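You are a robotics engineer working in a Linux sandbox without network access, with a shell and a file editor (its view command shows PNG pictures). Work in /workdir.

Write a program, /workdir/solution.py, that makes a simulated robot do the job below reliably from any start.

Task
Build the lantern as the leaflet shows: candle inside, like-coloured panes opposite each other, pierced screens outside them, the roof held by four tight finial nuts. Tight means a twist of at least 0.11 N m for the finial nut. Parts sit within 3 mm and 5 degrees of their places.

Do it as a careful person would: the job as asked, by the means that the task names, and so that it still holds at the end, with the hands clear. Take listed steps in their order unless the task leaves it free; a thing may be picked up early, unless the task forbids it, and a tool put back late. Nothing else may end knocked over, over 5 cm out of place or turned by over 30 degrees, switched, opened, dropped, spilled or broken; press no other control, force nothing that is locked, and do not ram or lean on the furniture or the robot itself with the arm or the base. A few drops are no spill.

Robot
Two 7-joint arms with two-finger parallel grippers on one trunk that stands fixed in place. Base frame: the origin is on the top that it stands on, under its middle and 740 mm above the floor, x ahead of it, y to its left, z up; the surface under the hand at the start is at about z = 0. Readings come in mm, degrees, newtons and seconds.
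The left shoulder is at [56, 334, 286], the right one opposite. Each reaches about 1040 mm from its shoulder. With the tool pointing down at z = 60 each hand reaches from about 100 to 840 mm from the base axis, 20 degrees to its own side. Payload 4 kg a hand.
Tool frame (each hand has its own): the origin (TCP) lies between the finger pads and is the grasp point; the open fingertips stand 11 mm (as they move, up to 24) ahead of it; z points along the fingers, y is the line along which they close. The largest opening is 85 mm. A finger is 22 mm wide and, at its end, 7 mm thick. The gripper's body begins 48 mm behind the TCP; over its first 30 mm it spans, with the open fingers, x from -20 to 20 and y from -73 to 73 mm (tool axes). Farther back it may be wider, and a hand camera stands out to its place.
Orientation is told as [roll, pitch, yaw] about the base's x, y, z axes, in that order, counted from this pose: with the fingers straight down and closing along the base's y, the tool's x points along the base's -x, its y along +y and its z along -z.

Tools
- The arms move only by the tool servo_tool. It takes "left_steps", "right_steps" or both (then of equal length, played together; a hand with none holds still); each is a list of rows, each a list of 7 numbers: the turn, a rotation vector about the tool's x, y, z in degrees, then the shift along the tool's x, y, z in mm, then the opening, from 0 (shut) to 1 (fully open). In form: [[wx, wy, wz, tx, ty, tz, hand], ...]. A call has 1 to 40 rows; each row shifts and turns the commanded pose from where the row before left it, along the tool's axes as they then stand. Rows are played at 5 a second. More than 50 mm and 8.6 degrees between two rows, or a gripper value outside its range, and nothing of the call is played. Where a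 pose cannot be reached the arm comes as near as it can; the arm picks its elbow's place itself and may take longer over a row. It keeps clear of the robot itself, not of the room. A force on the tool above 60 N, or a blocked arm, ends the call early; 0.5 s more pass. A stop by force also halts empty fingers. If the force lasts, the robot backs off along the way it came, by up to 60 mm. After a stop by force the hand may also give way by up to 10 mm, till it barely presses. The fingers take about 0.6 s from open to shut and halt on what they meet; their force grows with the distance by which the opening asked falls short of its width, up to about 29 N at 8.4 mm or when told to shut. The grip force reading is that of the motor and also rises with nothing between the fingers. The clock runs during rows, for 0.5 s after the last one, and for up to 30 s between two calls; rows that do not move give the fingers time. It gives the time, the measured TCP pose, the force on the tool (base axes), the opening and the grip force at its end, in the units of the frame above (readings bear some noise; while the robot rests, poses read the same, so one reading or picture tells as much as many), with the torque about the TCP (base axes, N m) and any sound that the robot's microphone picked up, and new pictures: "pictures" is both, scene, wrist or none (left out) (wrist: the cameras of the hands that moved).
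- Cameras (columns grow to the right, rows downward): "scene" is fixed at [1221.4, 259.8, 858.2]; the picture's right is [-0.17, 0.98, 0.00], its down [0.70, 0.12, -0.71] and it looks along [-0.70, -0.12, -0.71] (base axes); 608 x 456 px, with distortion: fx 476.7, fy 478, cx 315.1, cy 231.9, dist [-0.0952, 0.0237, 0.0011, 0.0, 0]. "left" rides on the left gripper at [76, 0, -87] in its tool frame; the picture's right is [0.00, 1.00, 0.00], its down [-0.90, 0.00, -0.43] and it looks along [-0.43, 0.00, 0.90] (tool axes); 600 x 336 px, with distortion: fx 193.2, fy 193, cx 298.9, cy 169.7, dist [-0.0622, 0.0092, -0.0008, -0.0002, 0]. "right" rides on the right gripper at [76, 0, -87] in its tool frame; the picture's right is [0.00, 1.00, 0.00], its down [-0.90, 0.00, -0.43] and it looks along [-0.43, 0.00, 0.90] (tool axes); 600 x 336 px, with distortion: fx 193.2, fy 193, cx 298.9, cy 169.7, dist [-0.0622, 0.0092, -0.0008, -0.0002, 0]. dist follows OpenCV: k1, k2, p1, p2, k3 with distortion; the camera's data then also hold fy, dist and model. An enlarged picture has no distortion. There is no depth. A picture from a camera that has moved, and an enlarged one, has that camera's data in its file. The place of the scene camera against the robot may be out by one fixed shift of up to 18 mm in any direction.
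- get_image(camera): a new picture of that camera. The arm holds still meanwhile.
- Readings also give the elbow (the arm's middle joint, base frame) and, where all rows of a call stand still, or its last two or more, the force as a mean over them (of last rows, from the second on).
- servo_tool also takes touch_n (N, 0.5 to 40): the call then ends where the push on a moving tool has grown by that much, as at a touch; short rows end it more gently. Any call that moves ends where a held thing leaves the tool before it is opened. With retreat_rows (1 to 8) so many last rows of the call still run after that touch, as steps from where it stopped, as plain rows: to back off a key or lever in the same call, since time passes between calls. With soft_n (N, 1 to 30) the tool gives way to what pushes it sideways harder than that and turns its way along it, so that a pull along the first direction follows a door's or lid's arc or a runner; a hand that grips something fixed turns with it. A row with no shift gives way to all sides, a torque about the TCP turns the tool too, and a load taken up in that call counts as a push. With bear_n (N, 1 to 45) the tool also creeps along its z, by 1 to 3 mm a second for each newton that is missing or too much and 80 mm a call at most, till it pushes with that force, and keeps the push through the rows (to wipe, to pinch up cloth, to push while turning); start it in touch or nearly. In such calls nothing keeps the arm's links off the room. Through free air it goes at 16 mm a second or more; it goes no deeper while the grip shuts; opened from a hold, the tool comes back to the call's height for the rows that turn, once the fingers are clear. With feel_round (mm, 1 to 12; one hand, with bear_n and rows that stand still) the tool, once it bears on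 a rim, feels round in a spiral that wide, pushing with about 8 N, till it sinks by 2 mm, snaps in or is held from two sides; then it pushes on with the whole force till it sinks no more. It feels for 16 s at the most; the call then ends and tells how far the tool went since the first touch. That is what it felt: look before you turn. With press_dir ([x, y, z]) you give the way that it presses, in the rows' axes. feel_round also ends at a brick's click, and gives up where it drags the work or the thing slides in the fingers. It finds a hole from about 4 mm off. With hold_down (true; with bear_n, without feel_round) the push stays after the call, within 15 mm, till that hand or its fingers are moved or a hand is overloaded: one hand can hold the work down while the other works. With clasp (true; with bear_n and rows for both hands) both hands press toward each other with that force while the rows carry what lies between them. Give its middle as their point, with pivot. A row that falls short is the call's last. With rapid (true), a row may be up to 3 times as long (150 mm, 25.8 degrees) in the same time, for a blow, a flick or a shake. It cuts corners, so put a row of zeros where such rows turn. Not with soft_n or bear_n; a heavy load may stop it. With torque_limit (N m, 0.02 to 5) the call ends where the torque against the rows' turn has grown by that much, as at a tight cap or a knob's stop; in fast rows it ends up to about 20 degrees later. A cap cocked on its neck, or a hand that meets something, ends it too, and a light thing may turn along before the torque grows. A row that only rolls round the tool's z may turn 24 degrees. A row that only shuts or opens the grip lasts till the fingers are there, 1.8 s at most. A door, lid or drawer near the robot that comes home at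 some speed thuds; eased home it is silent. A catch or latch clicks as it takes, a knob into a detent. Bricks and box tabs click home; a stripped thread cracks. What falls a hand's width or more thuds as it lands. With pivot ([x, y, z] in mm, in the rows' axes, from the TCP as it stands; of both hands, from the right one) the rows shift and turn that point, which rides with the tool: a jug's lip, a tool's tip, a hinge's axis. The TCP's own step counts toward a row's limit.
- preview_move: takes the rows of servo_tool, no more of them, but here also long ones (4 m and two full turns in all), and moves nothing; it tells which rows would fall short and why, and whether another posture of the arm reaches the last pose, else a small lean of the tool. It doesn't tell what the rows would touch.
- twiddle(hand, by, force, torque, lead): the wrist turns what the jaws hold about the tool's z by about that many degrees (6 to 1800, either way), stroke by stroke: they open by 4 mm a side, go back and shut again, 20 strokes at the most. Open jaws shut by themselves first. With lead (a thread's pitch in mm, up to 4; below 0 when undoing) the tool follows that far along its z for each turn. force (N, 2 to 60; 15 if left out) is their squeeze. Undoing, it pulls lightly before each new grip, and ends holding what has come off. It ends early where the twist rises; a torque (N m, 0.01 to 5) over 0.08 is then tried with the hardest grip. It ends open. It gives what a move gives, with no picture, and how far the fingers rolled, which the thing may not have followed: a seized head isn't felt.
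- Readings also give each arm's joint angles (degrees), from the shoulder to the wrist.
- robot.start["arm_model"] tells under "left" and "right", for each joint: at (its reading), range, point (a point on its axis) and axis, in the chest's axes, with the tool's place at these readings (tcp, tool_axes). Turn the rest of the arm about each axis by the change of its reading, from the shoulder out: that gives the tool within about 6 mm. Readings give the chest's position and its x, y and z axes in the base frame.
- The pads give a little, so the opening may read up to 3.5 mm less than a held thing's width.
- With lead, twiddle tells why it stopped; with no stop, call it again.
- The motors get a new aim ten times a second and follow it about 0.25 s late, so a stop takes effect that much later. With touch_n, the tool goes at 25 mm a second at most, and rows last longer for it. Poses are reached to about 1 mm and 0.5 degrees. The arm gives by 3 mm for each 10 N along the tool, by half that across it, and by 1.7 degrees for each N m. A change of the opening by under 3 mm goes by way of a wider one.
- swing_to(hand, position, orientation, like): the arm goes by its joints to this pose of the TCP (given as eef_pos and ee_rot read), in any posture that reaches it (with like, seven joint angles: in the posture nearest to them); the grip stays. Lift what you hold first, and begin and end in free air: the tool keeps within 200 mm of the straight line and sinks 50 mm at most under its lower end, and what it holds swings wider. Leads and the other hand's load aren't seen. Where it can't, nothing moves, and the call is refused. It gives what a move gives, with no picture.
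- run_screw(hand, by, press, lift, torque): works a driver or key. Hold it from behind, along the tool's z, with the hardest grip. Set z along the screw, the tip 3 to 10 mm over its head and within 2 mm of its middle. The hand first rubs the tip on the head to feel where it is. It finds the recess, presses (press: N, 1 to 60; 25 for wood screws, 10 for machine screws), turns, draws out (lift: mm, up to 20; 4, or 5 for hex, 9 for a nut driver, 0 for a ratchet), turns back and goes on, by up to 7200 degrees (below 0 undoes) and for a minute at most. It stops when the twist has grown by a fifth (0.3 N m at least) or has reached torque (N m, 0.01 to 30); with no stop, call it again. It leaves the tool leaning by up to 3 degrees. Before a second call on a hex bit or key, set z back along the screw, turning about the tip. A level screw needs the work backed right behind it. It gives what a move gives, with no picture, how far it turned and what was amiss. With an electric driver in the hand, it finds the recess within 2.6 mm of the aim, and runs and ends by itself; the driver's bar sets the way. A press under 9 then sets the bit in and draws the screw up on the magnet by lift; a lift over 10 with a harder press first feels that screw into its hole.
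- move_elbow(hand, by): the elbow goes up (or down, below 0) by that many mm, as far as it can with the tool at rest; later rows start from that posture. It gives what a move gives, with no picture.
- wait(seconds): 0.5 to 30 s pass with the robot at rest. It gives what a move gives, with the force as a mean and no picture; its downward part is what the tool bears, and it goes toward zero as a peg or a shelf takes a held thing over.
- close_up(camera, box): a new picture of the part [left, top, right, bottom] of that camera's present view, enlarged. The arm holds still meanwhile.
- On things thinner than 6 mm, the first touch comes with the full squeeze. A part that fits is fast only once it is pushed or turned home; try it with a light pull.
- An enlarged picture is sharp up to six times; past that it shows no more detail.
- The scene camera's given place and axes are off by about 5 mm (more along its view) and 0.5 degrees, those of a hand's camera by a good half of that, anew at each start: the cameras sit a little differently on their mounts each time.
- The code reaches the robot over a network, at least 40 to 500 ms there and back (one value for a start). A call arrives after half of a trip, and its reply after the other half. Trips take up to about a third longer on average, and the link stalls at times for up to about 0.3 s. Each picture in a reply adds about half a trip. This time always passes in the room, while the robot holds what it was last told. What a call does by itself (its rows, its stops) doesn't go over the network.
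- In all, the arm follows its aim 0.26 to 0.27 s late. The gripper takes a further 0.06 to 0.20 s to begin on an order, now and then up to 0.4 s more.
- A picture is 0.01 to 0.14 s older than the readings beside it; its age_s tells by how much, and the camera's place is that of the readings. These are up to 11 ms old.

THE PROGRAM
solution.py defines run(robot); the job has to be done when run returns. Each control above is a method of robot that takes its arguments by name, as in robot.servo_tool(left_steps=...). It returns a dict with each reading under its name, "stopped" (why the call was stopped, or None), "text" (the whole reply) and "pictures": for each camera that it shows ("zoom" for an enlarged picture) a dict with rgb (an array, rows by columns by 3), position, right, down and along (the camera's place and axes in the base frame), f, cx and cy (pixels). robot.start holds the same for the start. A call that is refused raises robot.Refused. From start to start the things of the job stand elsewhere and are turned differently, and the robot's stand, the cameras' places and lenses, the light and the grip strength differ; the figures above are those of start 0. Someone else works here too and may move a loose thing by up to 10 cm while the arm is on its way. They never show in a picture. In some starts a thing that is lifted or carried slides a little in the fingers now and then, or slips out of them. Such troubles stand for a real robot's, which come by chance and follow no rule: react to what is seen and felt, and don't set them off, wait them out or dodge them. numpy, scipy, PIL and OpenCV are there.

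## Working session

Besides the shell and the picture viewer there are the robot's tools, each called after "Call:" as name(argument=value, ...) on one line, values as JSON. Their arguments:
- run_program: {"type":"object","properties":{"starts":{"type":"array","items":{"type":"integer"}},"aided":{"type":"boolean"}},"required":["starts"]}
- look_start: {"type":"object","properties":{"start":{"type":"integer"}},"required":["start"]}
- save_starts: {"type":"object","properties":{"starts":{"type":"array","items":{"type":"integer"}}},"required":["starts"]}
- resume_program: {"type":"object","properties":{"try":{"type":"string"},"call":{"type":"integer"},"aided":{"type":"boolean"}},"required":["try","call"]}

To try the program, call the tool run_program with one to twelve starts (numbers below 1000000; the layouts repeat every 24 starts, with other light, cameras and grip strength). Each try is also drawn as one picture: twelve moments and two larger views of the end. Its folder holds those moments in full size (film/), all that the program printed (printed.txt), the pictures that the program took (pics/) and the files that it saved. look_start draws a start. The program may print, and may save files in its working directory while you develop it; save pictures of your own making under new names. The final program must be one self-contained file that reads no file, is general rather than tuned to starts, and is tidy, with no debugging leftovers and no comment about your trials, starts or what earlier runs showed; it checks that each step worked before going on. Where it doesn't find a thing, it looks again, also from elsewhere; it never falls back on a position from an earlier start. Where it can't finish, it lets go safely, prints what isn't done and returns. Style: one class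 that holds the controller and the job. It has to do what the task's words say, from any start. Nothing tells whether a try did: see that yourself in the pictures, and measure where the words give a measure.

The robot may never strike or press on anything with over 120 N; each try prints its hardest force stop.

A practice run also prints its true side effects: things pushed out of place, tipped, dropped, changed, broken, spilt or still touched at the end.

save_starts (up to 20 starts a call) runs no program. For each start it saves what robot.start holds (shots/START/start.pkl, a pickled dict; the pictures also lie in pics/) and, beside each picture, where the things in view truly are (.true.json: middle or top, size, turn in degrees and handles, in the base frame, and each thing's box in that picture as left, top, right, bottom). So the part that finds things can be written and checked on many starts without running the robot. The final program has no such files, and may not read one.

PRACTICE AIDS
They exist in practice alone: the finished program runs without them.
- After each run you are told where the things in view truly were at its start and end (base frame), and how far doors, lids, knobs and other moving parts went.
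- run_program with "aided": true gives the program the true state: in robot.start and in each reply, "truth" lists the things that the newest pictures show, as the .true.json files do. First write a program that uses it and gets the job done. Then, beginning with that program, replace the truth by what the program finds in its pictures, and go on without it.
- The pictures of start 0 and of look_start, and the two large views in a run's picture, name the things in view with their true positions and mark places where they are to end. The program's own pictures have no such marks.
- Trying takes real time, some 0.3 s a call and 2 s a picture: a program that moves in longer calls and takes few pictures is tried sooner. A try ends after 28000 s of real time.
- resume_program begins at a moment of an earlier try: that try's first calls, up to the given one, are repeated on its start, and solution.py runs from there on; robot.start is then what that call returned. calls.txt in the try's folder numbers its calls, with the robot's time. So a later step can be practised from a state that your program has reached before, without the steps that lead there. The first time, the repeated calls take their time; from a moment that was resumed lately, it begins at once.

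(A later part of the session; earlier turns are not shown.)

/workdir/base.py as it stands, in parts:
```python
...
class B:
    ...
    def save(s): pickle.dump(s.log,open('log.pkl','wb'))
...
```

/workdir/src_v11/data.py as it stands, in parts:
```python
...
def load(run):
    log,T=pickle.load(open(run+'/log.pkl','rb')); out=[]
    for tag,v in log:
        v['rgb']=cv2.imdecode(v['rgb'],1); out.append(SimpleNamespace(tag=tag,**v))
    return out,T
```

Call:
run_program(starts=[128,129,130,131,132,133,134,135,136,137,138,139])

```text
start 128: the program ran to its end; ended at 1619 s after 413 calls; force stops 0; side effects: none; picture: runs/044_start128/film.png
truly, at the start (base frame, mm): lantern frame middle [453.0, 92.0, 80.0], turned -133.0 degrees; pierced screen middle [230.0, -208.0, 70.0], turned -42.0 degrees; pierced screen middle [265.0, -169.0, 70.0], turned -42.0 degrees; pierced screen middle [300.0, -131.0, 70.0], turned -42.0 degrees; pierced screen middle [334.0, -92.0, 70.0], turned -42.0 degrees; orange pane middle [134.0, -120.0, 70.0], turned -42.0 degrees; purple pane middle [169.0, -81.0, 70.0], turned -42.0 degrees; orange pane middle [204.0, -43.0, 70.0], turned -42.0 degrees; purple pane middle [239.0, -4.0, 70.0], turned -42.0 degrees; pillar candle middle [720.0, 445.0, 22.0], turned 135.0 degrees; lantern roof middle [543.0, 302.0, 48.0], turned -134.0 degrees; finial nut middle [534.0, -25.0, 15.0], turned 72.0 degrees; finial nut middle [700.0, 122.0, 15.0], turned 17.0 degrees; finial nut middle [676.0, 249.0, 23.0], turned -148.0 degrees; finial nut middle [756.0, 167.0, 15.0], turned -146.0 degrees; lantern roof board middle [611.0, 293.0, 4.0], turned 46.0 degrees
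truly, at the end (base frame, mm): lantern frame middle [455.0, 92.0, 80.0], turned -132.0 degrees; pierced screen middle [498.0, 53.0, 80.0], turned -132.0 degrees; pierced screen middle [416.0, 49.0, 80.0], turned -42.0 degrees; pierced screen middle [411.0, 130.0, 80.0], turned -132.0 degrees; orange pane middle [492.0, 58.0, 80.0], turned -132.0 degrees; purple pane middle [421.0, 54.0, 80.0], turned -42.0 degrees; pillar candle middle [454.0, 93.0, 61.0], turned 130.0 degrees; lantern roof middle [454.0, 91.0, 186.0], turned -132.0 degrees; finial nut middle [451.0, 168.0, 164.0], turned 88.0 degrees; finial nut middle [378.0, 88.0, 164.0], turned 26.0 degrees; finial nut middle [458.0, 15.0, 164.0], turned -160.0 degrees; finial nut middle [531.0, 96.0, 164.0], turned 130.0 degrees; lantern leaflet middle [436.0, 523.0, 133.0], turned 51.0 degrees; lantern roof board middle [611.0, 293.0, 4.0], turned 46.0 degrees
The lantern is built.

start 129: the program ran to its end; ended at 1685 s after 426 calls; force stops 0; side effects: none; picture: runs/044_start129/film.png
truly, at the start (base frame, mm): lantern frame middle [506.0, -20.0, 80.0], turned -11.0 degrees; pierced screen middle [254.0, -242.0, 70.0], turned -52.0 degrees; pierced screen middle [294.0, -210.0, 70.0], turned -52.0 degrees; pierced screen middle [335.0, -178.0, 70.0], turned -52.0 degrees; pierced screen middle [376.0, -146.0, 70.0], turned -52.0 degrees; orange pane middle [174.0, -140.0, 70.0], turned -52.0 degrees; purple pane middle [215.0, -107.0, 70.0], turned -52.0 degrees; orange pane middle [256.0, -75.0, 70.0], turned -52.0 degrees; purple pane middle [296.0, -43.0, 70.0], turned -52.0 degrees; pillar candle middle [742.0, 396.0, 22.0], turned 136.0 degrees; lantern roof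 middle [574.0, 243.0, 48.0], turned -133.0 degrees; finial nut middle [454.0, 120.0, 15.0], turned -116.0 degrees; finial nut middle [687.0, 38.0, 15.0], turned -175.0 degrees; finial nut middle [734.0, 164.0, 23.0], turned -133.0 degrees; finial nut middle [795.0, 224.0, 23.0], turned 80.0 degrees; lantern roof board middle [642.0, 235.0, 4.0], turned 47.0 degrees
truly, at the end (base frame, mm): lantern frame middle [505.0, -20.0, 80.0], turned -12.0 degrees; pierced screen middle [517.0, 37.0, 80.0], turned 168.0 degrees; pierced screen middle [562.0, -32.0, 80.0], turned -102.0 degrees; pierced screen middle [493.0, -77.0, 80.0], turned 168.0 degrees; pierced screen middle [448.0, -8.0, 80.0], turned -102.0 degrees; orange pane middle [555.0, -30.0, 80.0], turned -102.0 degrees; orange pane middle [454.0, -9.0, 80.0], turned -102.0 degrees; purple pane middle [495.0, -69.0, 80.0], turned 168.0 degrees; pillar candle middle [504.0, -20.0, 61.0], turned -146.0 degrees; lantern roof middle [506.0, -21.0, 186.0], turned -102.0 degrees; finial nut middle [463.0, 44.0, 164.0], turned 113.0 degrees; finial nut middle [546.0, -84.0, 164.0], turned -174.0 degrees; finial nut middle [441.0, -61.0, 164.0], turned 170.0 degrees; finial nut middle [569.0, 22.0, 164.0], turned 130.0 degrees; lantern leaflet middle [479.0, 512.0, 133.0], turned 39.0 degrees; lantern sheet board middle [275.0, -143.0, 15.0], turned 38.0 degrees
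The lantern is built.

start 130: the program ran to its end; ended at 1771 s after 567 calls; force stops 0; side effects: none; picture: runs/044_start130/film.png
truly, at the start (base frame, mm): lantern frame middle [454.0, 39.0, 80.0], turned 145.0 degrees; pierced screen middle [264.0, -245.0, 70.0], turned -41.0 degrees; pierced screen middle [298.0, -205.0, 70.0], turned -41.0 degrees; pierced screen middle [332.0, -166.0, 70.0], turned -41.0 degrees; pierced screen middle [366.0, -126.0, 70.0], turned -41.0 degrees; orange pane middle [166.0, -160.0, 70.0], turned -41.0 degrees; purple pane middle [200.0, -120.0, 70.0], turned -41.0 degrees; orange pane middle [234.0, -81.0, 70.0], turned -41.0 degrees; purple pane middle [268.0, -41.0, 70.0], turned -41.0 degrees; pillar candle middle [720.0, 356.0, 51.0], turned -126.0 degrees; lantern roof middle [566.0, 255.0, 48.0], turned 56.0 degrees; finial nut middle [560.0, -17.0, 15.0], turned 152.0 degrees; finial nut middle [734.0, 139.0, 23.0], turned -97.0 degrees; finial nut middle [786.0, 199.0, 23.0], turned -1.0 degrees; finial nut middle [829.0, 243.0, 23.0], turned 52.0 degrees; lantern leaflet middle [452.0, 467.0, 133.0], turned 45.0 degrees
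truly, at the end (base frame, mm): lantern frame middle [453.0, 40.0, 80.0], turned 145.0 degrees; pierced screen middle [486.0, 89.0, 80.0], turned -35.0 degrees; pierced screen middle [501.0, 8.0, 80.0], turned -125.0 degrees; pierced screen middle [420.0, -8.0, 80.0], turned -35.0 degrees; purple pane middle [425.0, -1.0, 80.0], turned -35.0 degrees; lantern roof middle [453.0, 40.0, 186.0], turned 56.0 degrees; finial nut middle [440.0, 116.0, 164.0], turned 152.0 degrees; finial nut middle [467.0, -35.0, 164.0], turned -117.0 degrees; finial nut middle [378.0, 27.0, 164.0], turned 112.0 degrees; finial nut middle [528.0, 54.0, 164.0], turned 146.0 degrees; lantern leaflet middle [452.0, 468.0, 133.0], turned 45.0 degrees; lantern sheet board middle [266.0, -142.0, 15.0], turned 49.0 degrees
nut 3: the nut slipped out of the fingers
nut 4: the nut slipped out of the fingers
The lantern is built.

start 131: the program ran to its end; ended at 1769 s after 500 calls; force stops 0; side effects: none; picture: runs/044_start131/film.png
truly, at the start (base frame, mm): lantern frame middle [477.0, 0.0, 80.0], turned -57.0 degrees; pierced screen middle [271.0, -237.0, 70.0], turned -38.0 degrees; pierced screen middle [303.0, -196.0, 70.0], turned -38.0 degrees; pierced screen middle [336.0, -155.0, 70.0], turned -38.0 degrees; pierced screen middle [368.0, -115.0, 70.0], turned -38.0 degrees; orange pane middle [170.0, -155.0, 70.0], turned -38.0 degrees; purple pane middle [202.0, -115.0, 70.0], turned -38.0 degrees; orange pane middle [234.0, -74.0, 70.0], turned -38.0 degrees; purple pane middle [267.0, -33.0, 70.0], turned -38.0 degrees; pillar candle middle [682.0, 301.0, 51.0], turned -158.0 degrees; lantern roof middle [565.0, 209.0, 48.0], turned 168.0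 degrees; finial nut middle [619.0, -20.0, 15.0], turned -18.0 degrees; finial nut middle [734.0, 68.0, 10.0], turned 158.0 degrees; finial nut middle [835.0, 185.0, 15.0], turned -86.0 degrees; finial nut middle [756.0, 251.0, 23.0], turned 143.0 degrees; lantern sheet board middle [269.0, -135.0, 15.0], turned 52.0 degrees
truly, at the end (base frame, mm): lantern frame middle [476.0, 1.0, 80.0], turned -57.0 degrees; pierced screen middle [524.0, 32.0, 80.0], turned -57.0 degrees; pierced screen middle [507.0, -49.0, 80.0], turned -147.0 degrees; pierced screen middle [427.0, -31.0, 80.0], turned -57.0 degrees; pierced screen middle [444.0, 50.0, 80.0], turned -147.0 degrees; orange pane middle [503.0, -42.0, 80.0], turned -147.0 degrees; purple pane middle [519.0, 28.0, 80.0], turned -57.0 degrees; orange pane middle [448.0, 43.0, 80.0], turned -147.0 degrees; purple pane middle [433.0, -26.0, 80.0], turned -57.0 degrees; pillar candle middle [476.0, -1.0, 61.0], turned -142.0 degrees; lantern roof middle [477.0, 0.0, 186.0], turned 123.0 degrees; finial nut middle [492.0, 75.0, 164.0], turned -70.0 degrees; finial nut middle [401.0, 17.0, 164.0], turned 170.0 degrees; finial nut middle [550.0, -16.0, 164.0], turned -121.0 degrees; finial nut middle [460.0, -74.0, 164.0], turned 119.0 degrees; lantern leaflet middle [482.0, 512.0, 133.0], turned 40.0 degrees
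nut 3: the nut has been moved
The lantern is built.

start 132: the program ran to its end; ended at 1508 s after 408 calls; force stops 0; side effects: none; picture: runs/044_start132/film.png
truly, at the start (base frame, mm): lantern frame middle [307.0, 173.0, 80.0], turned 25.0 degrees; pierced screen middle [222.0, -201.0, 70.0], turned -46.0 degrees; pierced screen middle [260.0, -165.0, 70.0], turned -46.0 degrees; pierced screen middle [297.0, -128.0, 70.0], turned -46.0 degrees; pierced screen middle [334.0, -92.0, 70.0], turned -46.0 degrees; orange pane middle [132.0, -107.0, 70.0], turned -46.0 degrees; purple pane middle [170.0, -71.0, 70.0], turned -46.0 degrees; orange pane middle [207.0, -34.0, 70.0], turned -46.0 degrees; purple pane middle [244.0, 2.0, 70.0], turned -46.0 degrees; pillar candle middle [684.0, 481.0, 43.0], turned 93.0 degrees; lantern roof middle [544.0, 272.0, 48.0], turned -134.0 degrees; finial nut middle [454.0, 22.0, 15.0], turned -172.0 degrees; finial nut middle [686.0, 97.0, 15.0], turned -136.0 degrees; finial nut middle [735.0, 158.0, 15.0], turned 176.0 degrees; finial nut middle [787.0, 260.0, 23.0], turned 1.0 degrees; lantern leaflet middle [441.0, 531.0, 133.0], turned 31.0 degrees
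truly, at the end (base frame, mm): lantern frame middle [305.0, 174.0, 80.0], turned 24.0 degrees; pierced screen middle [358.0, 197.0, 80.0], turned -66.0 degrees; pierced screen middle [328.0, 120.0, 80.0], turned -156.0 degrees; pierced screen middle [252.0, 149.0, 80.0], turned -66.0 degrees; pierced screen middle [281.0, 226.0, 80.0], turned -156.0 degrees; orange pane middle [325.0, 128.0, 80.0], turned -156.0 degrees; purple pane middle [352.0, 195.0, 80.0], turned -66.0 degrees; orange pane middle [284.0, 220.0, 80.0], turned -156.0 degrees; purple pane middle [258.0, 153.0, 80.0], turned -66.0 degrees; pillar candle middle [304.0, 175.0, 61.0], turned 51.0 degrees; lantern roof middle [304.0, 174.0, 186.0], turned -156.0 degrees; finial nut middle [332.0, 245.0, 164.0], turned -154.0 degrees; finial nut middle [277.0, 102.0, 164.0], turned -140.0 degrees; finial nut middle [233.0, 201.0, 164.0], turned 153.0 degrees; finial nut middle [376.0, 146.0, 164.0], turned 36.0 degrees; lantern leaflet middle [441.0, 531.0, 133.0], turned 31.0 degrees
The lantern is built.

start 133: the program ran to its end; ended at 1581 s after 410 calls; force stops 0; side effects: none; picture: runs/044_start133/film.png
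truly, at the start (base frame, mm): lantern frame middle [385.0, 108.0, 80.0], turned 129.0 degrees; pierced screen middle [273.0, -235.0, 70.0], turned -42.0 degrees; pierced screen middle [308.0, -197.0, 70.0], turned -42.0 degrees; pierced screen middle [343.0, -159.0, 70.0], turned -42.0 degrees; pierced screen middle [378.0, -120.0, 70.0], turned -42.0 degrees; orange pane middle [178.0, -147.0, 70.0], turned -42.0 degrees; purple pane middle [213.0, -109.0, 70.0], turned -42.0 degrees; orange pane middle [248.0, -70.0, 70.0], turned -42.0 degrees; purple pane middle [283.0, -32.0, 70.0], turned -42.0 degrees; pillar candle middle [696.0, 410.0, 43.0], turned 176.0 degrees; lantern roof middle [586.0, 260.0, 48.0], turned -137.0 degrees; finial nut middle [553.0, 1.0, 15.0], turned 168.0 degrees; finial nut middle [643.0, 31.0, 15.0], turned -65.0 degrees; finial nut middle [759.0, 123.0, 11.0], turned 39.0 degrees; finial nut middle [722.0, 307.0, 23.0], turned 153.0 degrees; lantern sheet board middle [278.0, -133.0, 15.0], turned 48.0 degrees
truly, at the end (base frame, mm): lantern frame middle [384.0, 108.0, 80.0], turned 131.0 degrees; pierced screen middle [421.0, 64.0, 80.0], turned -139.0 degrees; pierced screen middle [340.0, 70.0, 80.0], turned -49.0 degrees; pierced screen middle [348.0, 151.0, 80.0], turned -139.0 degrees; orange pane middle [418.0, 69.0, 80.0], turned -139.0 degrees; purple pane middle [346.0, 74.0, 80.0], turned -49.0 degrees; pillar candle middle [384.0, 108.0, 61.0], turned 176.0 degrees; lantern roof middle [385.0, 108.0, 186.0], turned -139.0 degrees; finial nut middle [390.0, 184.0, 164.0], turned -175.0 degrees; finial nut middle [379.0, 32.0, 164.0], turned -61.0 degrees; finial nut middle [460.0, 102.0, 164.0], turned 89.0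 degrees; finial nut middle [308.0, 113.0, 164.0], turned 129.0 degrees; lantern leaflet middle [470.0, 523.0, 133.0], turned 62.0 degrees; lantern sheet board middle [277.0, -135.0, 15.0], turned 47.0 degrees
The lantern is built.

start 134: the program ran to its end; ended at 1543 s after 412 calls; force stops 0; side effects: none; picture: runs/044_start134/film.png
truly, at the start (base frame, mm): lantern frame middle [352.0, 130.0, 80.0], turned 123.0 degrees; pierced screen middle [253.0, -228.0, 70.0], turned -53.0 degrees; pierced screen middle [295.0, -196.0, 70.0], turned -53.0 degrees; pierced screen middle [336.0, -165.0, 70.0], turned -53.0 degrees; pierced screen middle [378.0, -134.0, 70.0], turned -53.0 degrees; orange pane middle [176.0, -123.0, 70.0], turned -53.0 degrees; purple pane middle [217.0, -92.0, 70.0], turned -53.0 degrees; orange pane middle [259.0, -61.0, 70.0], turned -53.0 degrees; purple pane middle [300.0, -29.0, 70.0], turned -53.0 degrees; pillar candle middle [737.0, 432.0, 43.0], turned -118.0 degrees; lantern roof middle [565.0, 194.0, 48.0], turned 141.0 degrees; finial nut middle [650.0, 70.0, 23.0], turned -57.0 degrees; finial nut middle [685.0, 87.0, 23.0], turned 41.0 degrees; finial nut middle [761.0, 137.0, 23.0], turned 42.0 degrees; finial nut middle [768.0, 369.0, 15.0], turned 46.0 degrees; lantern leaflet middle [466.0, 479.0, 133.0], turned 55.0 degrees
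truly, at the end (base frame, mm): lantern frame middle [351.0, 130.0, 80.0], turned 123.0 degrees; pierced screen middle [400.0, 162.0, 80.0], turned -57.0 degrees; pierced screen middle [383.0, 81.0, 80.0], turned -147.0 degrees; pierced screen middle [302.0, 98.0, 80.0], turned -57.0 degrees; pierced screen middle [320.0, 178.0, 80.0], turned -147.0 degrees; orange pane middle [379.0, 87.0, 80.0], turned -147.0 degrees; purple pane middle [394.0, 158.0, 80.0], turned -57.0 degrees; orange pane middle [325.0, 173.0, 80.0], turned -147.0 degrees; purple pane middle [309.0, 103.0, 80.0], turned -57.0 degrees; pillar candle middle [352.0, 130.0, 61.0], turned -126.0 degrees; lantern roof middle [352.0, 129.0, 186.0], turned 123.0 degrees; finial nut middle [368.0, 204.0, 164.0], turned -160.0 degrees; finial nut middle [335.0, 55.0, 164.0], turned 27.0 degrees; finial nut middle [426.0, 113.0, 164.0], turned 104.0 degrees; finial nut middle [277.0, 146.0, 164.0], turned -7.0 degrees; lantern leaflet middle [466.0, 479.0, 133.0], turned 55.0 degrees
The lantern is built.

start 135: the program ran to its end; ended at 1478 s after 408 calls; force stops 0; side effects: none; picture: runs/044_start135/film.png
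truly, at the start (base frame, mm): lantern frame middle [395.0, 110.0, 80.0], turned -65.0 degrees; pierced screen middle [277.0, -240.0, 70.0], turned -44.0 degrees; pierced screen middle [314.0, -203.0, 70.0], turned -44.0 degrees; pierced screen middle [350.0, -166.0, 70.0], turned -44.0 degrees; pierced screen middle [387.0, -129.0, 70.0], turned -44.0 degrees; orange pane middle [185.0, -148.0, 70.0], turned -44.0 degrees; purple pane middle [222.0, -111.0, 70.0], turned -44.0 degrees; orange pane middle [258.0, -74.0, 70.0], turned -44.0 degrees; purple pane middle [295.0, -37.0, 70.0], turned -44.0 degrees; pillar candle middle [729.0, 418.0, 43.0], turned -106.0 degrees; lantern roof middle [565.0, 243.0, 48.0], turned -135.0 degrees; finial nut middle [624.0, 153.0, 23.0], turned -58.0 degrees; finial nut middle [716.0, 165.0, 23.0], turned -125.0 degrees; finial nut middle [699.0, 210.0, 23.0], turned 106.0 degrees; finial nut middle [834.0, 249.0, 15.0], turned 59.0 degrees; lantern leaflet middle [482.0, 511.0, 133.0], turned 48.0 degrees
truly, at the end (base frame, mm): lantern frame middle [395.0, 109.0, 80.0], turned -65.0 degrees; pierced screen middle [448.0, 134.0, 80.0], turned -65.0 degrees; pierced screen middle [420.0, 57.0, 80.0], turned -155.0 degrees; pierced screen middle [343.0, 85.0, 80.0], turned -65.0 degrees; pierced screen middle [371.0, 162.0, 80.0], turned -154.0 degrees; orange pane middle [417.0, 63.0, 80.0], turned -155.0 degrees; purple pane middle [441.0, 131.0, 80.0], turned -65.0 degrees; purple pane middle [349.0, 89.0, 80.0], turned -65.0 degrees; pillar candle middle [395.0, 111.0, 61.0], turned -121.0 degrees; lantern roof middle [395.0, 110.0, 186.0], turned -155.0 degrees; finial nut middle [421.0, 181.0, 164.0], turned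 -71.0 degrees; finial nut middle [323.0, 136.0, 164.0], turned -149.0 degrees; finial nut middle [369.0, 38.0, 164.0], turned 91.0 degrees; finial nut middle [467.0, 83.0, 164.0], turned 27.0 degrees; lantern leaflet middle [482.0, 511.0, 133.0], turned 48.0 degrees; lantern sheet board middle [285.0, -139.0, 15.0], turned 45.0 degrees
The lantern is built.

start 136: the program ran to its end; ended at 1437 s after 384 calls; force stops 0; side effects: none; picture: runs/044_start136/film.png
truly, at the start (base frame, mm): lantern frame middle [365.0, 124.0, 80.0], turned 169.0 degrees; pierced screen middle [278.0, -244.0, 70.0], turned -40.0 degrees; pierced screen middle [312.0, -204.0, 70.0], turned -40.0 degrees; pierced screen middle [346.0, -165.0, 70.0], turned -40.0 degrees; pierced screen middle [379.0, -125.0, 70.0], turned -40.0 degrees; orange pane middle [180.0, -159.0, 70.0], turned -40.0 degrees; purple pane middle [214.0, -119.0, 70.0], turned -40.0 degrees; orange pane middle [247.0, -80.0, 70.0], turned -40.0 degrees; purple pane middle [281.0, -40.0, 70.0], turned -40.0 degrees; pillar candle middle [683.0, 328.0, 51.0], turned 152.0 degrees; lantern roof middle [573.0, 233.0, 48.0], turned -135.0 degrees; finial nut middle [553.0, 25.0, 15.0], turned -71.0 degrees; finial nut middle [597.0, -12.0, 15.0], turned 180.0 degrees; finial nut middle [688.0, 190.0, 23.0], turned -159.0 degrees; finial nut middle [750.0, 257.0, 23.0], turned 138.0 degrees; lantern leaflet middle [504.0, 502.0, 133.0], turned 46.0 degrees
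truly, at the end (base frame, mm): lantern frame middle [366.0, 123.0, 80.0], turned 169.0 degrees; pierced screen middle [377.0, 180.0, 80.0], turned 169.0 degrees; pierced screen middle [422.0, 112.0, 80.0], turned -101.0 degrees; pierced screen middle [355.0, 67.0, 80.0], turned 168.0 degrees; pierced screen middle [309.0, 135.0, 80.0], turned -101.0 degrees; orange pane middle [416.0, 114.0, 80.0], turned -101.0 degrees; purple pane middle [356.0, 74.0, 80.0], turned 169.0 degrees; pillar candle middle [366.0, 124.0, 61.0], turned 110.0 degrees; lantern roof middle [366.0, 124.0, 186.0], turned -101.0 degrees; finial nut middle [323.0, 187.0, 164.0], turned -67.0 degrees; finial nut middle [408.0, 60.0, 164.0], turned -174.0 degrees; finial nut middle [302.0, 81.0, 164.0], turned 142.0 degrees; finial nut middle [429.0, 166.0, 164.0], turned 139.0 degrees; lantern leaflet middle [504.0, 502.0, 133.0], turned 46.0 degrees; lantern sheet board middle [280.0, -142.0, 15.0], turned 49.0 degrees
The lantern is built.

start 137: the program ran to its end; ended at 1509 s after 418 calls; force stops 0; side effects: none; picture: runs/044_start137/film.png
truly, at the start (base frame, mm): lantern frame middle [360.0, 137.0, 80.0], turned 81.0 degrees; pierced screen middle [262.0, -240.0, 70.0], turned -43.0 degrees; pierced screen middle [298.0, -202.0, 70.0], turned -43.0 degrees; pierced screen middle [333.0, -164.0, 70.0], turned -43.0 degrees; pierced screen middle [368.0, -126.0, 70.0], turned -43.0 degrees; orange pane middle [168.0, -151.0, 70.0], turned -43.0 degrees; purple pane middle [203.0, -113.0, 70.0], turned -43.0 degrees; orange pane middle [239.0, -75.0, 70.0], turned -43.0 degrees; purple pane middle [274.0, -37.0, 70.0], turned -43.0 degrees;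 pillar candle middle [697.0, 322.0, 51.0], turned 144.0 degrees; lantern roof middle [568.0, 244.0, 48.0], turned -136.0 degrees; finial nut middle [716.0, 61.0, 15.0], turned -66.0 degrees; finial nut middle [756.0, 94.0, 15.0], turned -3.0 degrees; finial nut middle [744.0, 211.0, 23.0], turned 67.0 degrees; finial nut middle [731.0, 273.0, 23.0], turned -72.0 degrees; lantern leaflet middle [497.0, 494.0, 133.0], turned 53.0 degrees
truly, at the end (base frame, mm): lantern frame middle [359.0, 137.0, 80.0], turned 80.0 degrees; pierced screen middle [368.0, 193.0, 80.0], turned 170.0 degrees; pierced screen middle [416.0, 127.0, 80.0], turned -100.0 degrees; pierced screen middle [350.0, 80.0, 80.0], turned 170.0 degrees; pierced screen middle [302.0, 146.0, 80.0], turned -100.0 degrees; orange pane middle [410.0, 128.0, 80.0], turned -100.0 degrees; purple pane middle [351.0, 87.0, 80.0], turned 170.0 degrees; pillar candle middle [359.0, 136.0, 61.0], turned 105.0 degrees; lantern roof middle [359.0, 137.0, 186.0], turned -99.0 degrees; finial nut middle [297.0, 92.0, 164.0], turned 172.0 degrees; finial nut middle [421.0, 181.0, 164.0], turned 33.0 degrees; finial nut middle [404.0, 75.0, 164.0], turned 28.0 degrees; finial nut middle [315.0, 199.0, 164.0], turned -110.0 degrees; lantern leaflet middle [497.0, 494.0, 133.0], turned 53.0 degrees; lantern sheet board middle [267.0, -140.0, 15.0], turned 46.0 degrees
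The lantern is built.

start 138: the program ran to its end; ended at 1658 s after 406 calls; force stops 0; side effects: none; picture: runs/044_start138/film.png
truly, at the start (base frame, mm): lantern frame middle [450.0, 45.0, 80.0], turned -102.0 degrees; pierced screen middle [267.0, -234.0, 70.0], turned -44.0 degrees; pierced screen middle [303.0, -196.0, 70.0], turned -44.0 degrees; pierced screen middle [339.0, -159.0, 70.0], turned -44.0 degrees; pierced screen middle [375.0, -122.0, 70.0], turned -44.0 degrees; orange pane middle [174.0, -142.0, 70.0], turned -44.0 degrees; purple pane middle [210.0, -105.0, 70.0], turned -44.0 degrees; orange pane middle [247.0, -68.0, 70.0], turned -44.0 degrees; purple pane middle [283.0, -30.0, 70.0], turned -44.0 degrees; pillar candle middle [677.0, 351.0, 51.0], turned -88.0 degrees; lantern roof middle [572.0, 243.0, 48.0], turned -132.0 degrees; finial nut middle [572.0, -21.0, 15.0], turned 159.0 degrees; finial nut middle [740.0, 76.0, 15.0], turned -71.0 degrees; finial nut middle [723.0, 200.0, 23.0], turned -132.0 degrees; finial nut middle [695.0, 274.0, 23.0], turned 12.0 degrees; lantern sheet board middle [275.0, -132.0, 15.0], turned 46.0 degrees
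truly, at the end (base frame, mm): lantern frame middle [451.0, 45.0, 80.0], turned -102.0 degrees; pierced screen middle [462.0, 102.0, 80.0], turned 169.0 degrees; pierced screen middle [508.0, 34.0, 80.0], turned -102.0 degrees; pierced screen middle [439.0, -12.0, 80.0], turned 168.0 degrees; pierced screen middle [395.0, 57.0, 80.0], turned -101.0 degrees; orange pane middle [500.0, 35.0, 80.0], turned -102.0 degrees; purple pane middle [460.0, 96.0, 80.0], turned 168.0 degrees; orange pane middle [400.0, 55.0, 80.0], turned -102.0 degrees; purple pane middle [440.0, -4.0, 80.0], turned 168.0 degrees; pillar candle middle [450.0, 45.0, 61.0], turned -129.0 degrees; lantern roof middle [451.0, 45.0, 186.0], turned -102.0 degrees; finial nut middle [409.0, 109.0, 164.0], turned 123.0 degrees; finial nut middle [515.0, 87.0, 164.0], turned 32.0 degrees; finial nut middle [387.0, 3.0, 164.0], turned 168.0 degrees; finial nut middle [493.0, -18.0, 164.0], turned 5.0 degrees; lantern leaflet middle [485.0, 479.0, 133.0], turned 50.0 degrees
The lantern is built.

start 139: the program ran to its end; ended at 1585 s after 447 calls; force stops 0; side effects: none; picture: runs/044_start139/film.png
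truly, at the start (base frame, mm): lantern frame middle [466.0, 14.0, 80.0], turned 98.0 degrees; pierced screen middle [231.0, -216.0, 70.0], turned -41.0 degrees; pierced screen middle [265.0, -177.0, 70.0], turned -41.0 degrees; pierced screen middle [299.0, -137.0, 70.0], turned -41.0 degrees; pierced screen middle [333.0, -98.0, 70.0], turned -41.0 degrees; orange pane middle [133.0, -130.0, 70.0], turned -41.0 degrees; purple pane middle [167.0, -91.0, 70.0], turned -41.0 degrees; orange pane middle [201.0, -52.0, 70.0], turned -41.0 degrees; purple pane middle [235.0, -12.0, 70.0], turned -41.0 degrees; pillar candle middle [723.0, 283.0, 51.0], turned 168.0 degrees; lantern roof middle [547.0, 239.0, 48.0], turned -8.0 degrees; finial nut middle [597.0, 97.0, 23.0], turned 106.0 degrees; finial nut middle [652.0, 143.0, 23.0], turned -39.0 degrees; finial nut middle [786.0, 164.0, 11.0], turned -165.0 degrees; finial nut middle [731.0, 390.0, 15.0], turned -161.0 degrees; lantern leaflet middle [412.0, 513.0, 133.0], turned 44.0 degrees
truly, at the end (base frame, mm): lantern frame middle [464.0, 14.0, 80.0], turned 98.0 degrees; pierced screen middle [522.0, 22.0, 80.0], turned -82.0 degrees; pierced screen middle [471.0, -42.0, 80.0], turned -172.0 degrees; pierced screen middle [407.0, 7.0, 80.0], turned -82.0 degrees; pierced screen middle [455.0, 72.0, 80.0], turned -172.0 degrees; orange pane middle [470.0, -36.0, 80.0], turned -172.0 degrees; purple pane middle [515.0, 22.0, 80.0], turned -82.0 degrees; purple pane middle [414.0, 8.0, 80.0], turned -82.0 degrees; pillar candle middle [463.0, 16.0, 61.0], turned 86.0 degrees; lantern roof middle [465.0, 15.0, 186.0], turned -82.0 degrees; finial nut middle [510.0, 76.0, 164.0], turned 28.0 degrees; finial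 nut middle [418.0, -47.0, 164.0], turned -64.0 degrees; finial nut middle [525.0, -31.0, 164.0], turned 108.0 degrees; finial nut middle [403.0, 60.0, 164.0], turned -158.0 degrees; lantern leaflet middle [412.0, 513.0, 133.0], turned 44.0 degrees; lantern roof board middle [621.0, 239.0, 4.0], turned 45.0 degrees
The lantern is built.
```

```bash
cd /workdir && python3 - <<'E'
from PIL import Image, ImageDraw
S=range(128,140)
M=Image.new('RGB',(534*4,400*3))
for i,s in enumerate(S):
    im=Image.open(f'runs/044_start{s}/film.png').crop((53,600,587,1000)); ImageDraw.Draw(im).text((5,385),str(s),fill='red'); M.paste(im,(534*(i%4),400*(i//4)))
M.save('pics/end044.png')
E
sed -n 1,5p runs/044_start130/calls.txt | cut -c1-250; grep -n twiddle runs/044_start130/calls.txt | cut -c1-330 | head -20; ls runs/044_start130 runs/044_start130/film; cat nutlog.py
```

```text
1 6.3 s servo_tool
2 12.6 s servo_tool
3 14.1 s servo_tool
4 14.2 s close_up
5 16.2 s servo_tool
300:300 679.3 s twiddle
301:301 749.9 s twiddle
302:302 788.4 s twiddle
334:334 916.1 s twiddle
335:335 987.3 s twiddle
336:336 1024.9 s twiddle
458:458 1300.9 s twiddle
459:459 1371.9 s twiddle
460:460 1417.6 s twiddle
559:559 1649.5 s twiddle
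560:560 1720.0 s twiddle
561:561 1757.7 s twiddle
runs/044_start130:
calls.txt
film
film.png
pics
printed.txt
solution.py

runs/044_start130/film:
00_0s.png
01_50s.png
02_90s.png
03_150s.png
04_218s.png
05_347s.png
06_494s.png
07_790s.png
08_987s.png
09_1219s.png
10_1444s.png
11_1771s.png
import re,sys,glob
for d in sorted(glob.glob(f'/workdir/runs/{sys.argv[1]}_*')):
    L=open(d+'/out.txt').read().split('\n'); on=False; print(d[-11:])
    for i,l in enumerate(L):
        on|=l.startswith('STEP set_nut')
        if on and l.startswith('  lower') and re.search(r'\[[\d. -]+, [\d. -]+, (1[6-9]\d|2[01]\d)\.\d\]',L[i-1]):
            print(' ',L[i-1].split()[0],l.strip(), ' | '.join(re.sub(r'.*?\[[^,]*, [^,]*, ([^\]]*)\].* F \[[^,]*, [^,]*, ([^\]]*)\].*',r'z\1 F\2',x)+('T' if 'stopped' in x else '') for x in L[i-1:i+5] if x.startswith('   #')))
```

View /workdir/pics/end044.png

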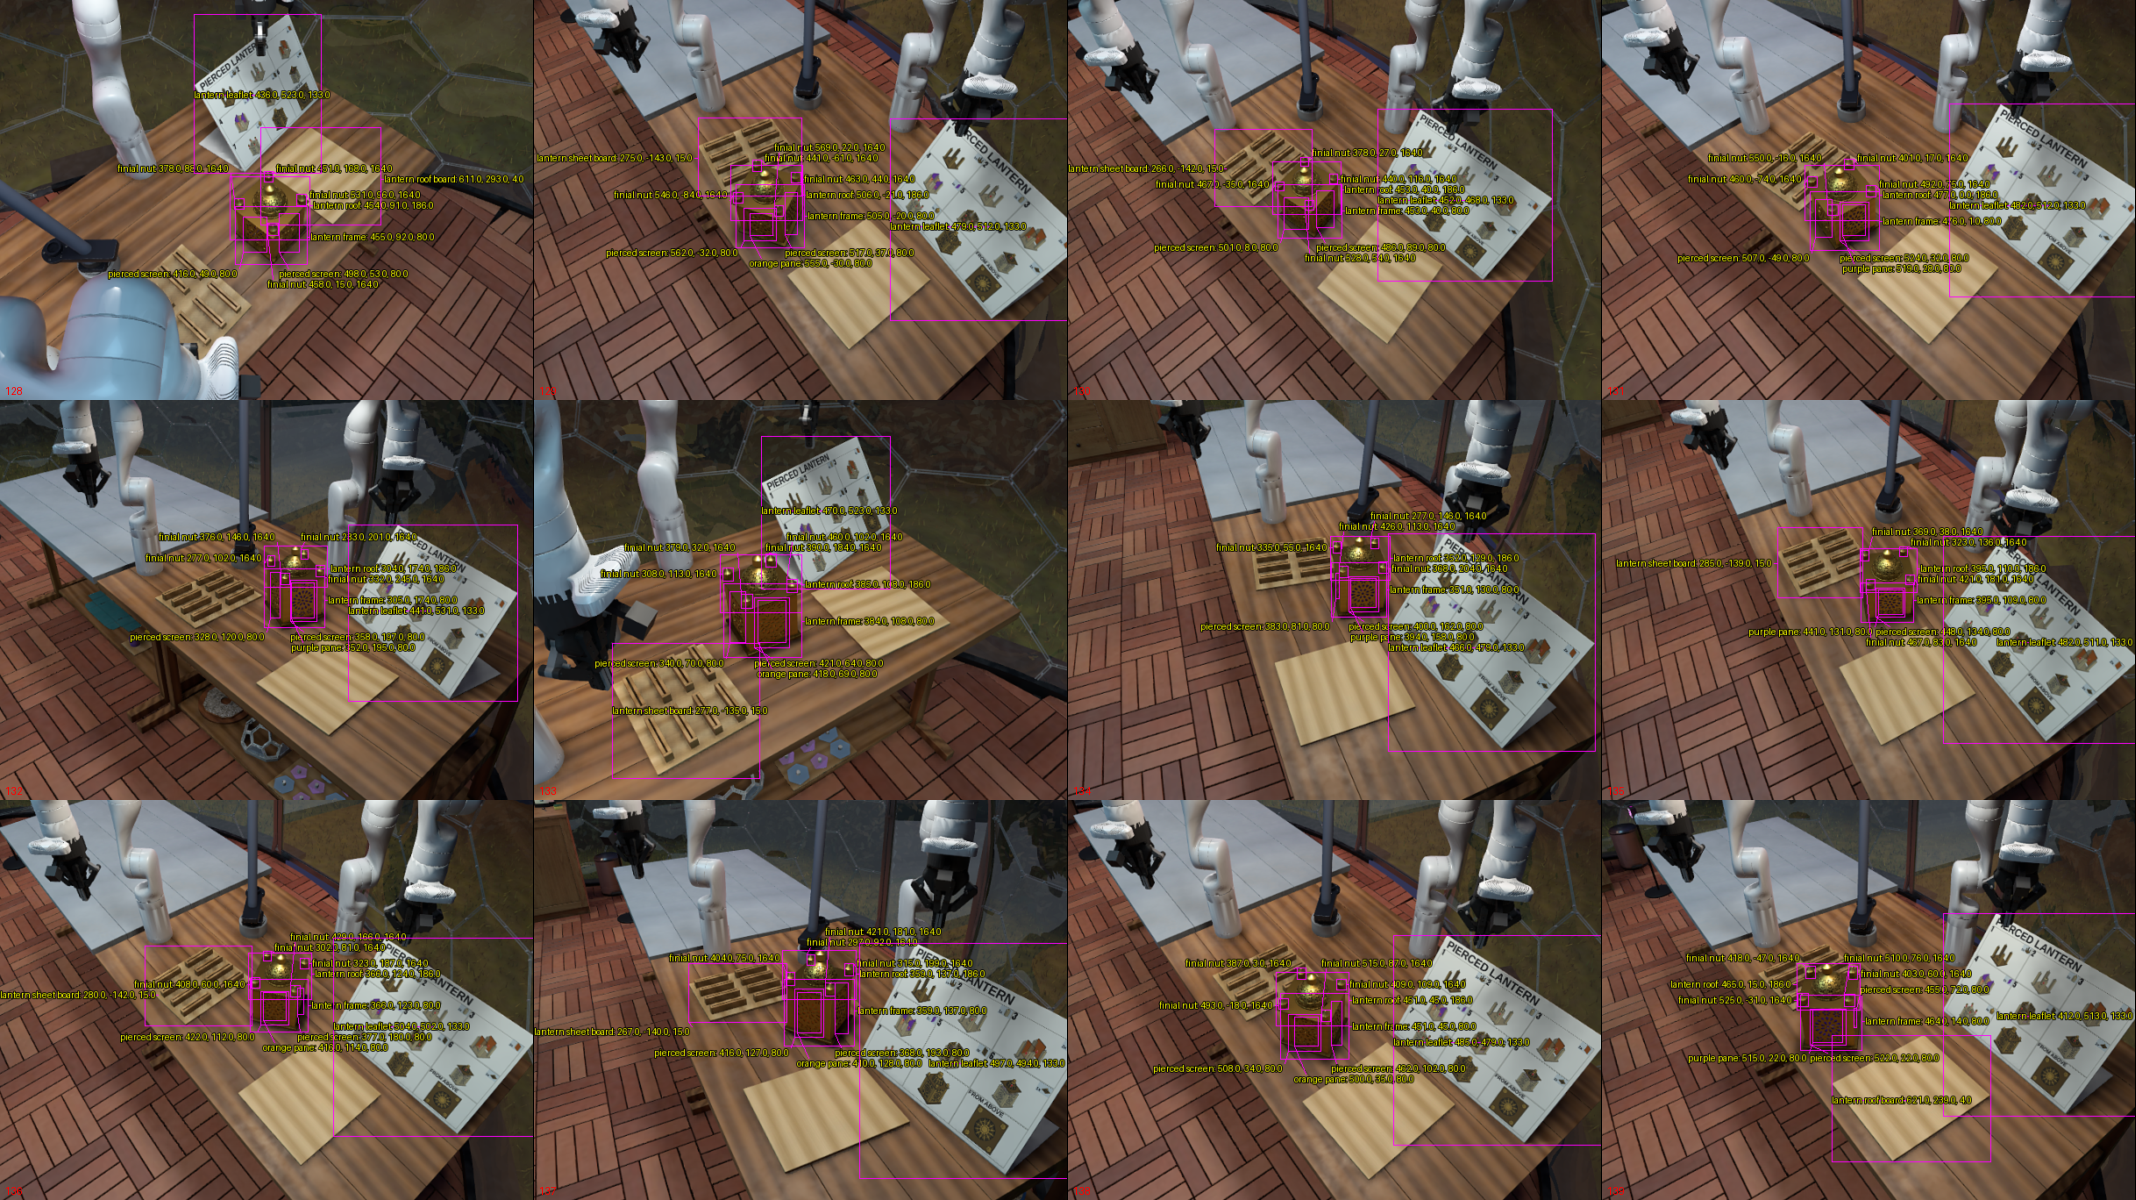

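```bash
cd /workdir && python3 - <<'E'
from PIL import Image, ImageDraw
import json,glob,numpy as np
F={128:(453,92),129:(506,-20),130:(454,39),131:(477,0),132:(307,173),133:(385,108),134:(352,130),135:(395,110),136:(365,124),137:(360,137),138:(450,45),139:(466,14)}
M=Image.new('RGB',(600*3,336*4))
for i,(s,f) in enumerate(F.items()):
    c=[]
    for p in sorted(glob.glob(f'runs/044_start{s}/pics/*_zoom.json')):
        j=json.load(open(p))
        if i==0 and not c: print(j); 
        c.append((p,j))
    # right-hand pictures near the frame
    pos=np.array([j.get('position') or j.get('pos') for p,j in c],float)
    if abs(pos).max()<5: pos*=1000
    ok=[k for k in range(len(c)) if np.hypot(*(pos[k,:2]-f))<115 and abs(pos[k,2]-387)<14]
    # last of them before the roof is carried
    roof=[k for k in range(len(c)) if np.hypot(*(pos[k,:2]-f))<70 and abs(pos[k,2]-354)<14 and k>40]
    k=max(x for x in ok if not roof or x<roof[0])
    im=Image.open(c[k][0][:-5]+'.png').resize((600,336)); ImageDraw.Draw(im).text((5,320),f'{s} {c[k][0][-13:-10]}',fill='red'); M.paste(im,(600*(i%3),336*(i//3)))
M.save('pics/in044.png')
E
```

```text
{'position': [431.0, 410.1, 467.4], 'right': [0.2088, -0.978, -0.0008], 'down': [-0.8831, -0.1889, 0.4296], 'along': [-0.4203, -0.089, -0.9029], 'f': 330.8, 'cx': 299.4, 'cy': 315.0, 'age_s': 0.023}
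```

View /workdir/pics/in044.png

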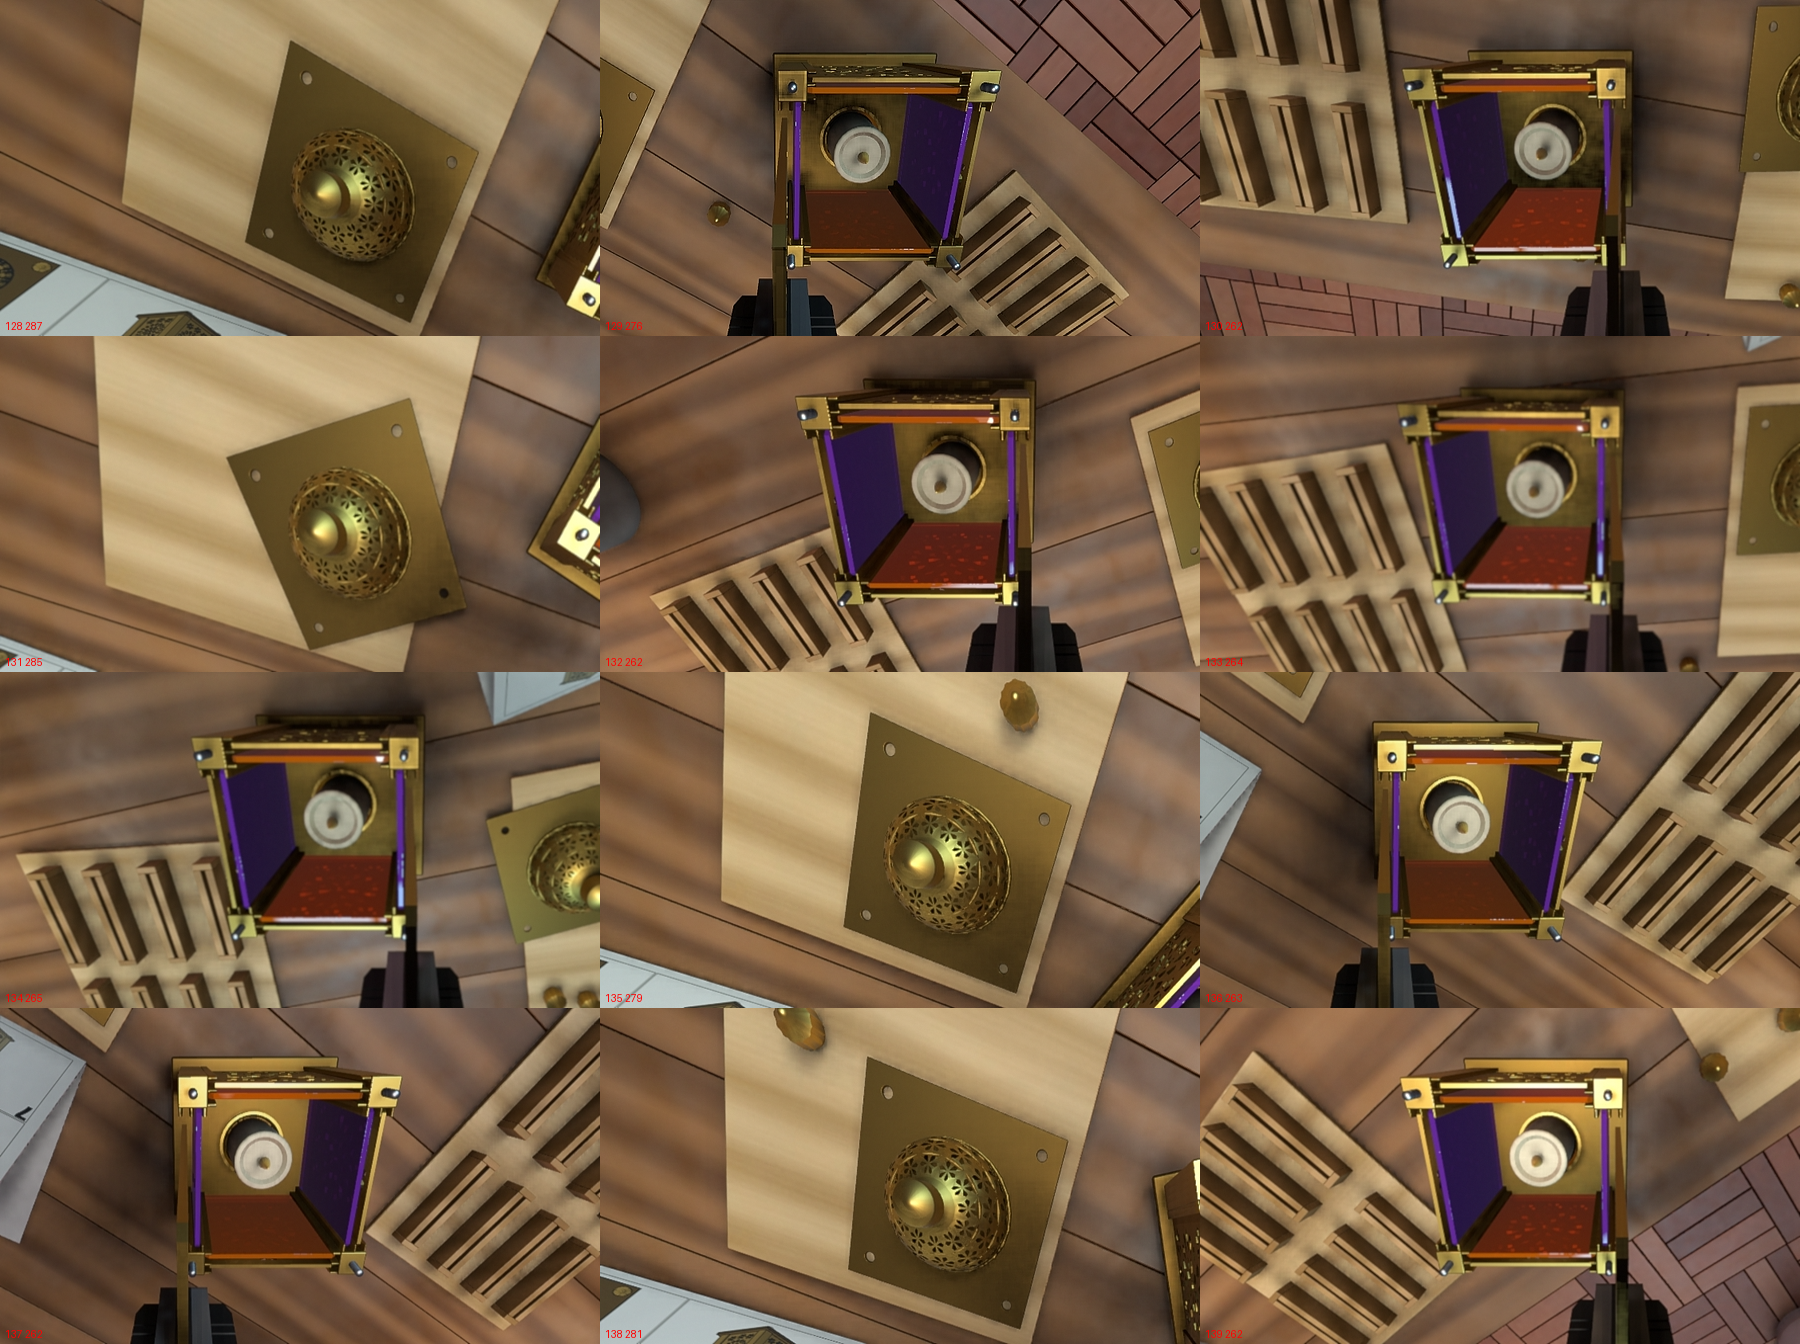

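```bash
cd /workdir && python3 - <<'E'
from PIL import Image, ImageDraw
import glob
M=Image.new('RGB',(600*2,336*2))
for i,(s,n) in enumerate({128:287,131:285,135:279,138:281}.items()):
    ps=[p for p in sorted(glob.glob(f'runs/044_start{s}/pics/*_zoom.png')) if int(p.split('/')[-1][:3])<n]
    im=Image.open(ps[-1]).resize((600,336)); ImageDraw.Draw(im).text((5,320),f'{s} {ps[-1][-12:-9]}',fill='red'); M.paste(im,(600*(i%2),336*(i//2)))
M.save('pics/in044b.png')
E
for s in 128 129 130 131 132 133 134 135 136 137 138 139; do cmp runs/044_start$s/solution.py solution.py; cat runs/044_start$s/printed.txt | tr '\n' '|'; echo; done; grep -n '#' solution.py | cut -c1-150; grep -n 'open(\|truth\|pickle\|import ' solution.py
```

```text
The lantern is built.|
The lantern is built.|
nut 3: the nut slipped out of the fingers|nut 4: the nut slipped out of the fingers|The lantern is built.|
nut 3: the nut has been moved|The lantern is built.|
The lantern is built.|
The lantern is built.|
The lantern is built.|
The lantern is built.|
The lantern is built.|
The lantern is built.|
The lantern is built.|
The lantern is built.|
85:# The robot.
155:# The parts.
158:TORQUE = 0.2  # N m: well over what counts as tight, and under what makes the fingers slip.
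208:# For each part: its width between the pads, and the opening with which the fingers go round it.
212:# For each part in a hand: the height and the radius of what shows, and the ways in which it can slide.
216:# Where a camera looks at a part from: the wrist's twist, the way out and aside, and the height.
225:# The cells of the table that a survey covers.
230:# Points that fill the trunk, and balls (x, y, z, radius) that fill a hand, in its tool's axes.
264:    # ---- Moving the arms ----
429:    # ---- Taking pictures ----
458:    # ---- Reading pictures ----
630:    # ---- Finding things ----
807:    # ---- Taking and putting things ----
972:    # ---- Retrieving a sheet that has toppled ----
1095:    # ---- The job ----
6:from contextlib import suppress
7:from functools import partial
8:from itertools import islice, product
9:from types import SimpleNamespace
11:import cv2
12:import numpy as np
13:from numpy.linalg import inv, norm
14:from scipy.ndimage import binary_dilation, binary_erosion, label
15:from scipy.optimize import least_squares
16:from scipy.spatial import cKDTree
17:from scipy.spatial.transform import Rotation
```

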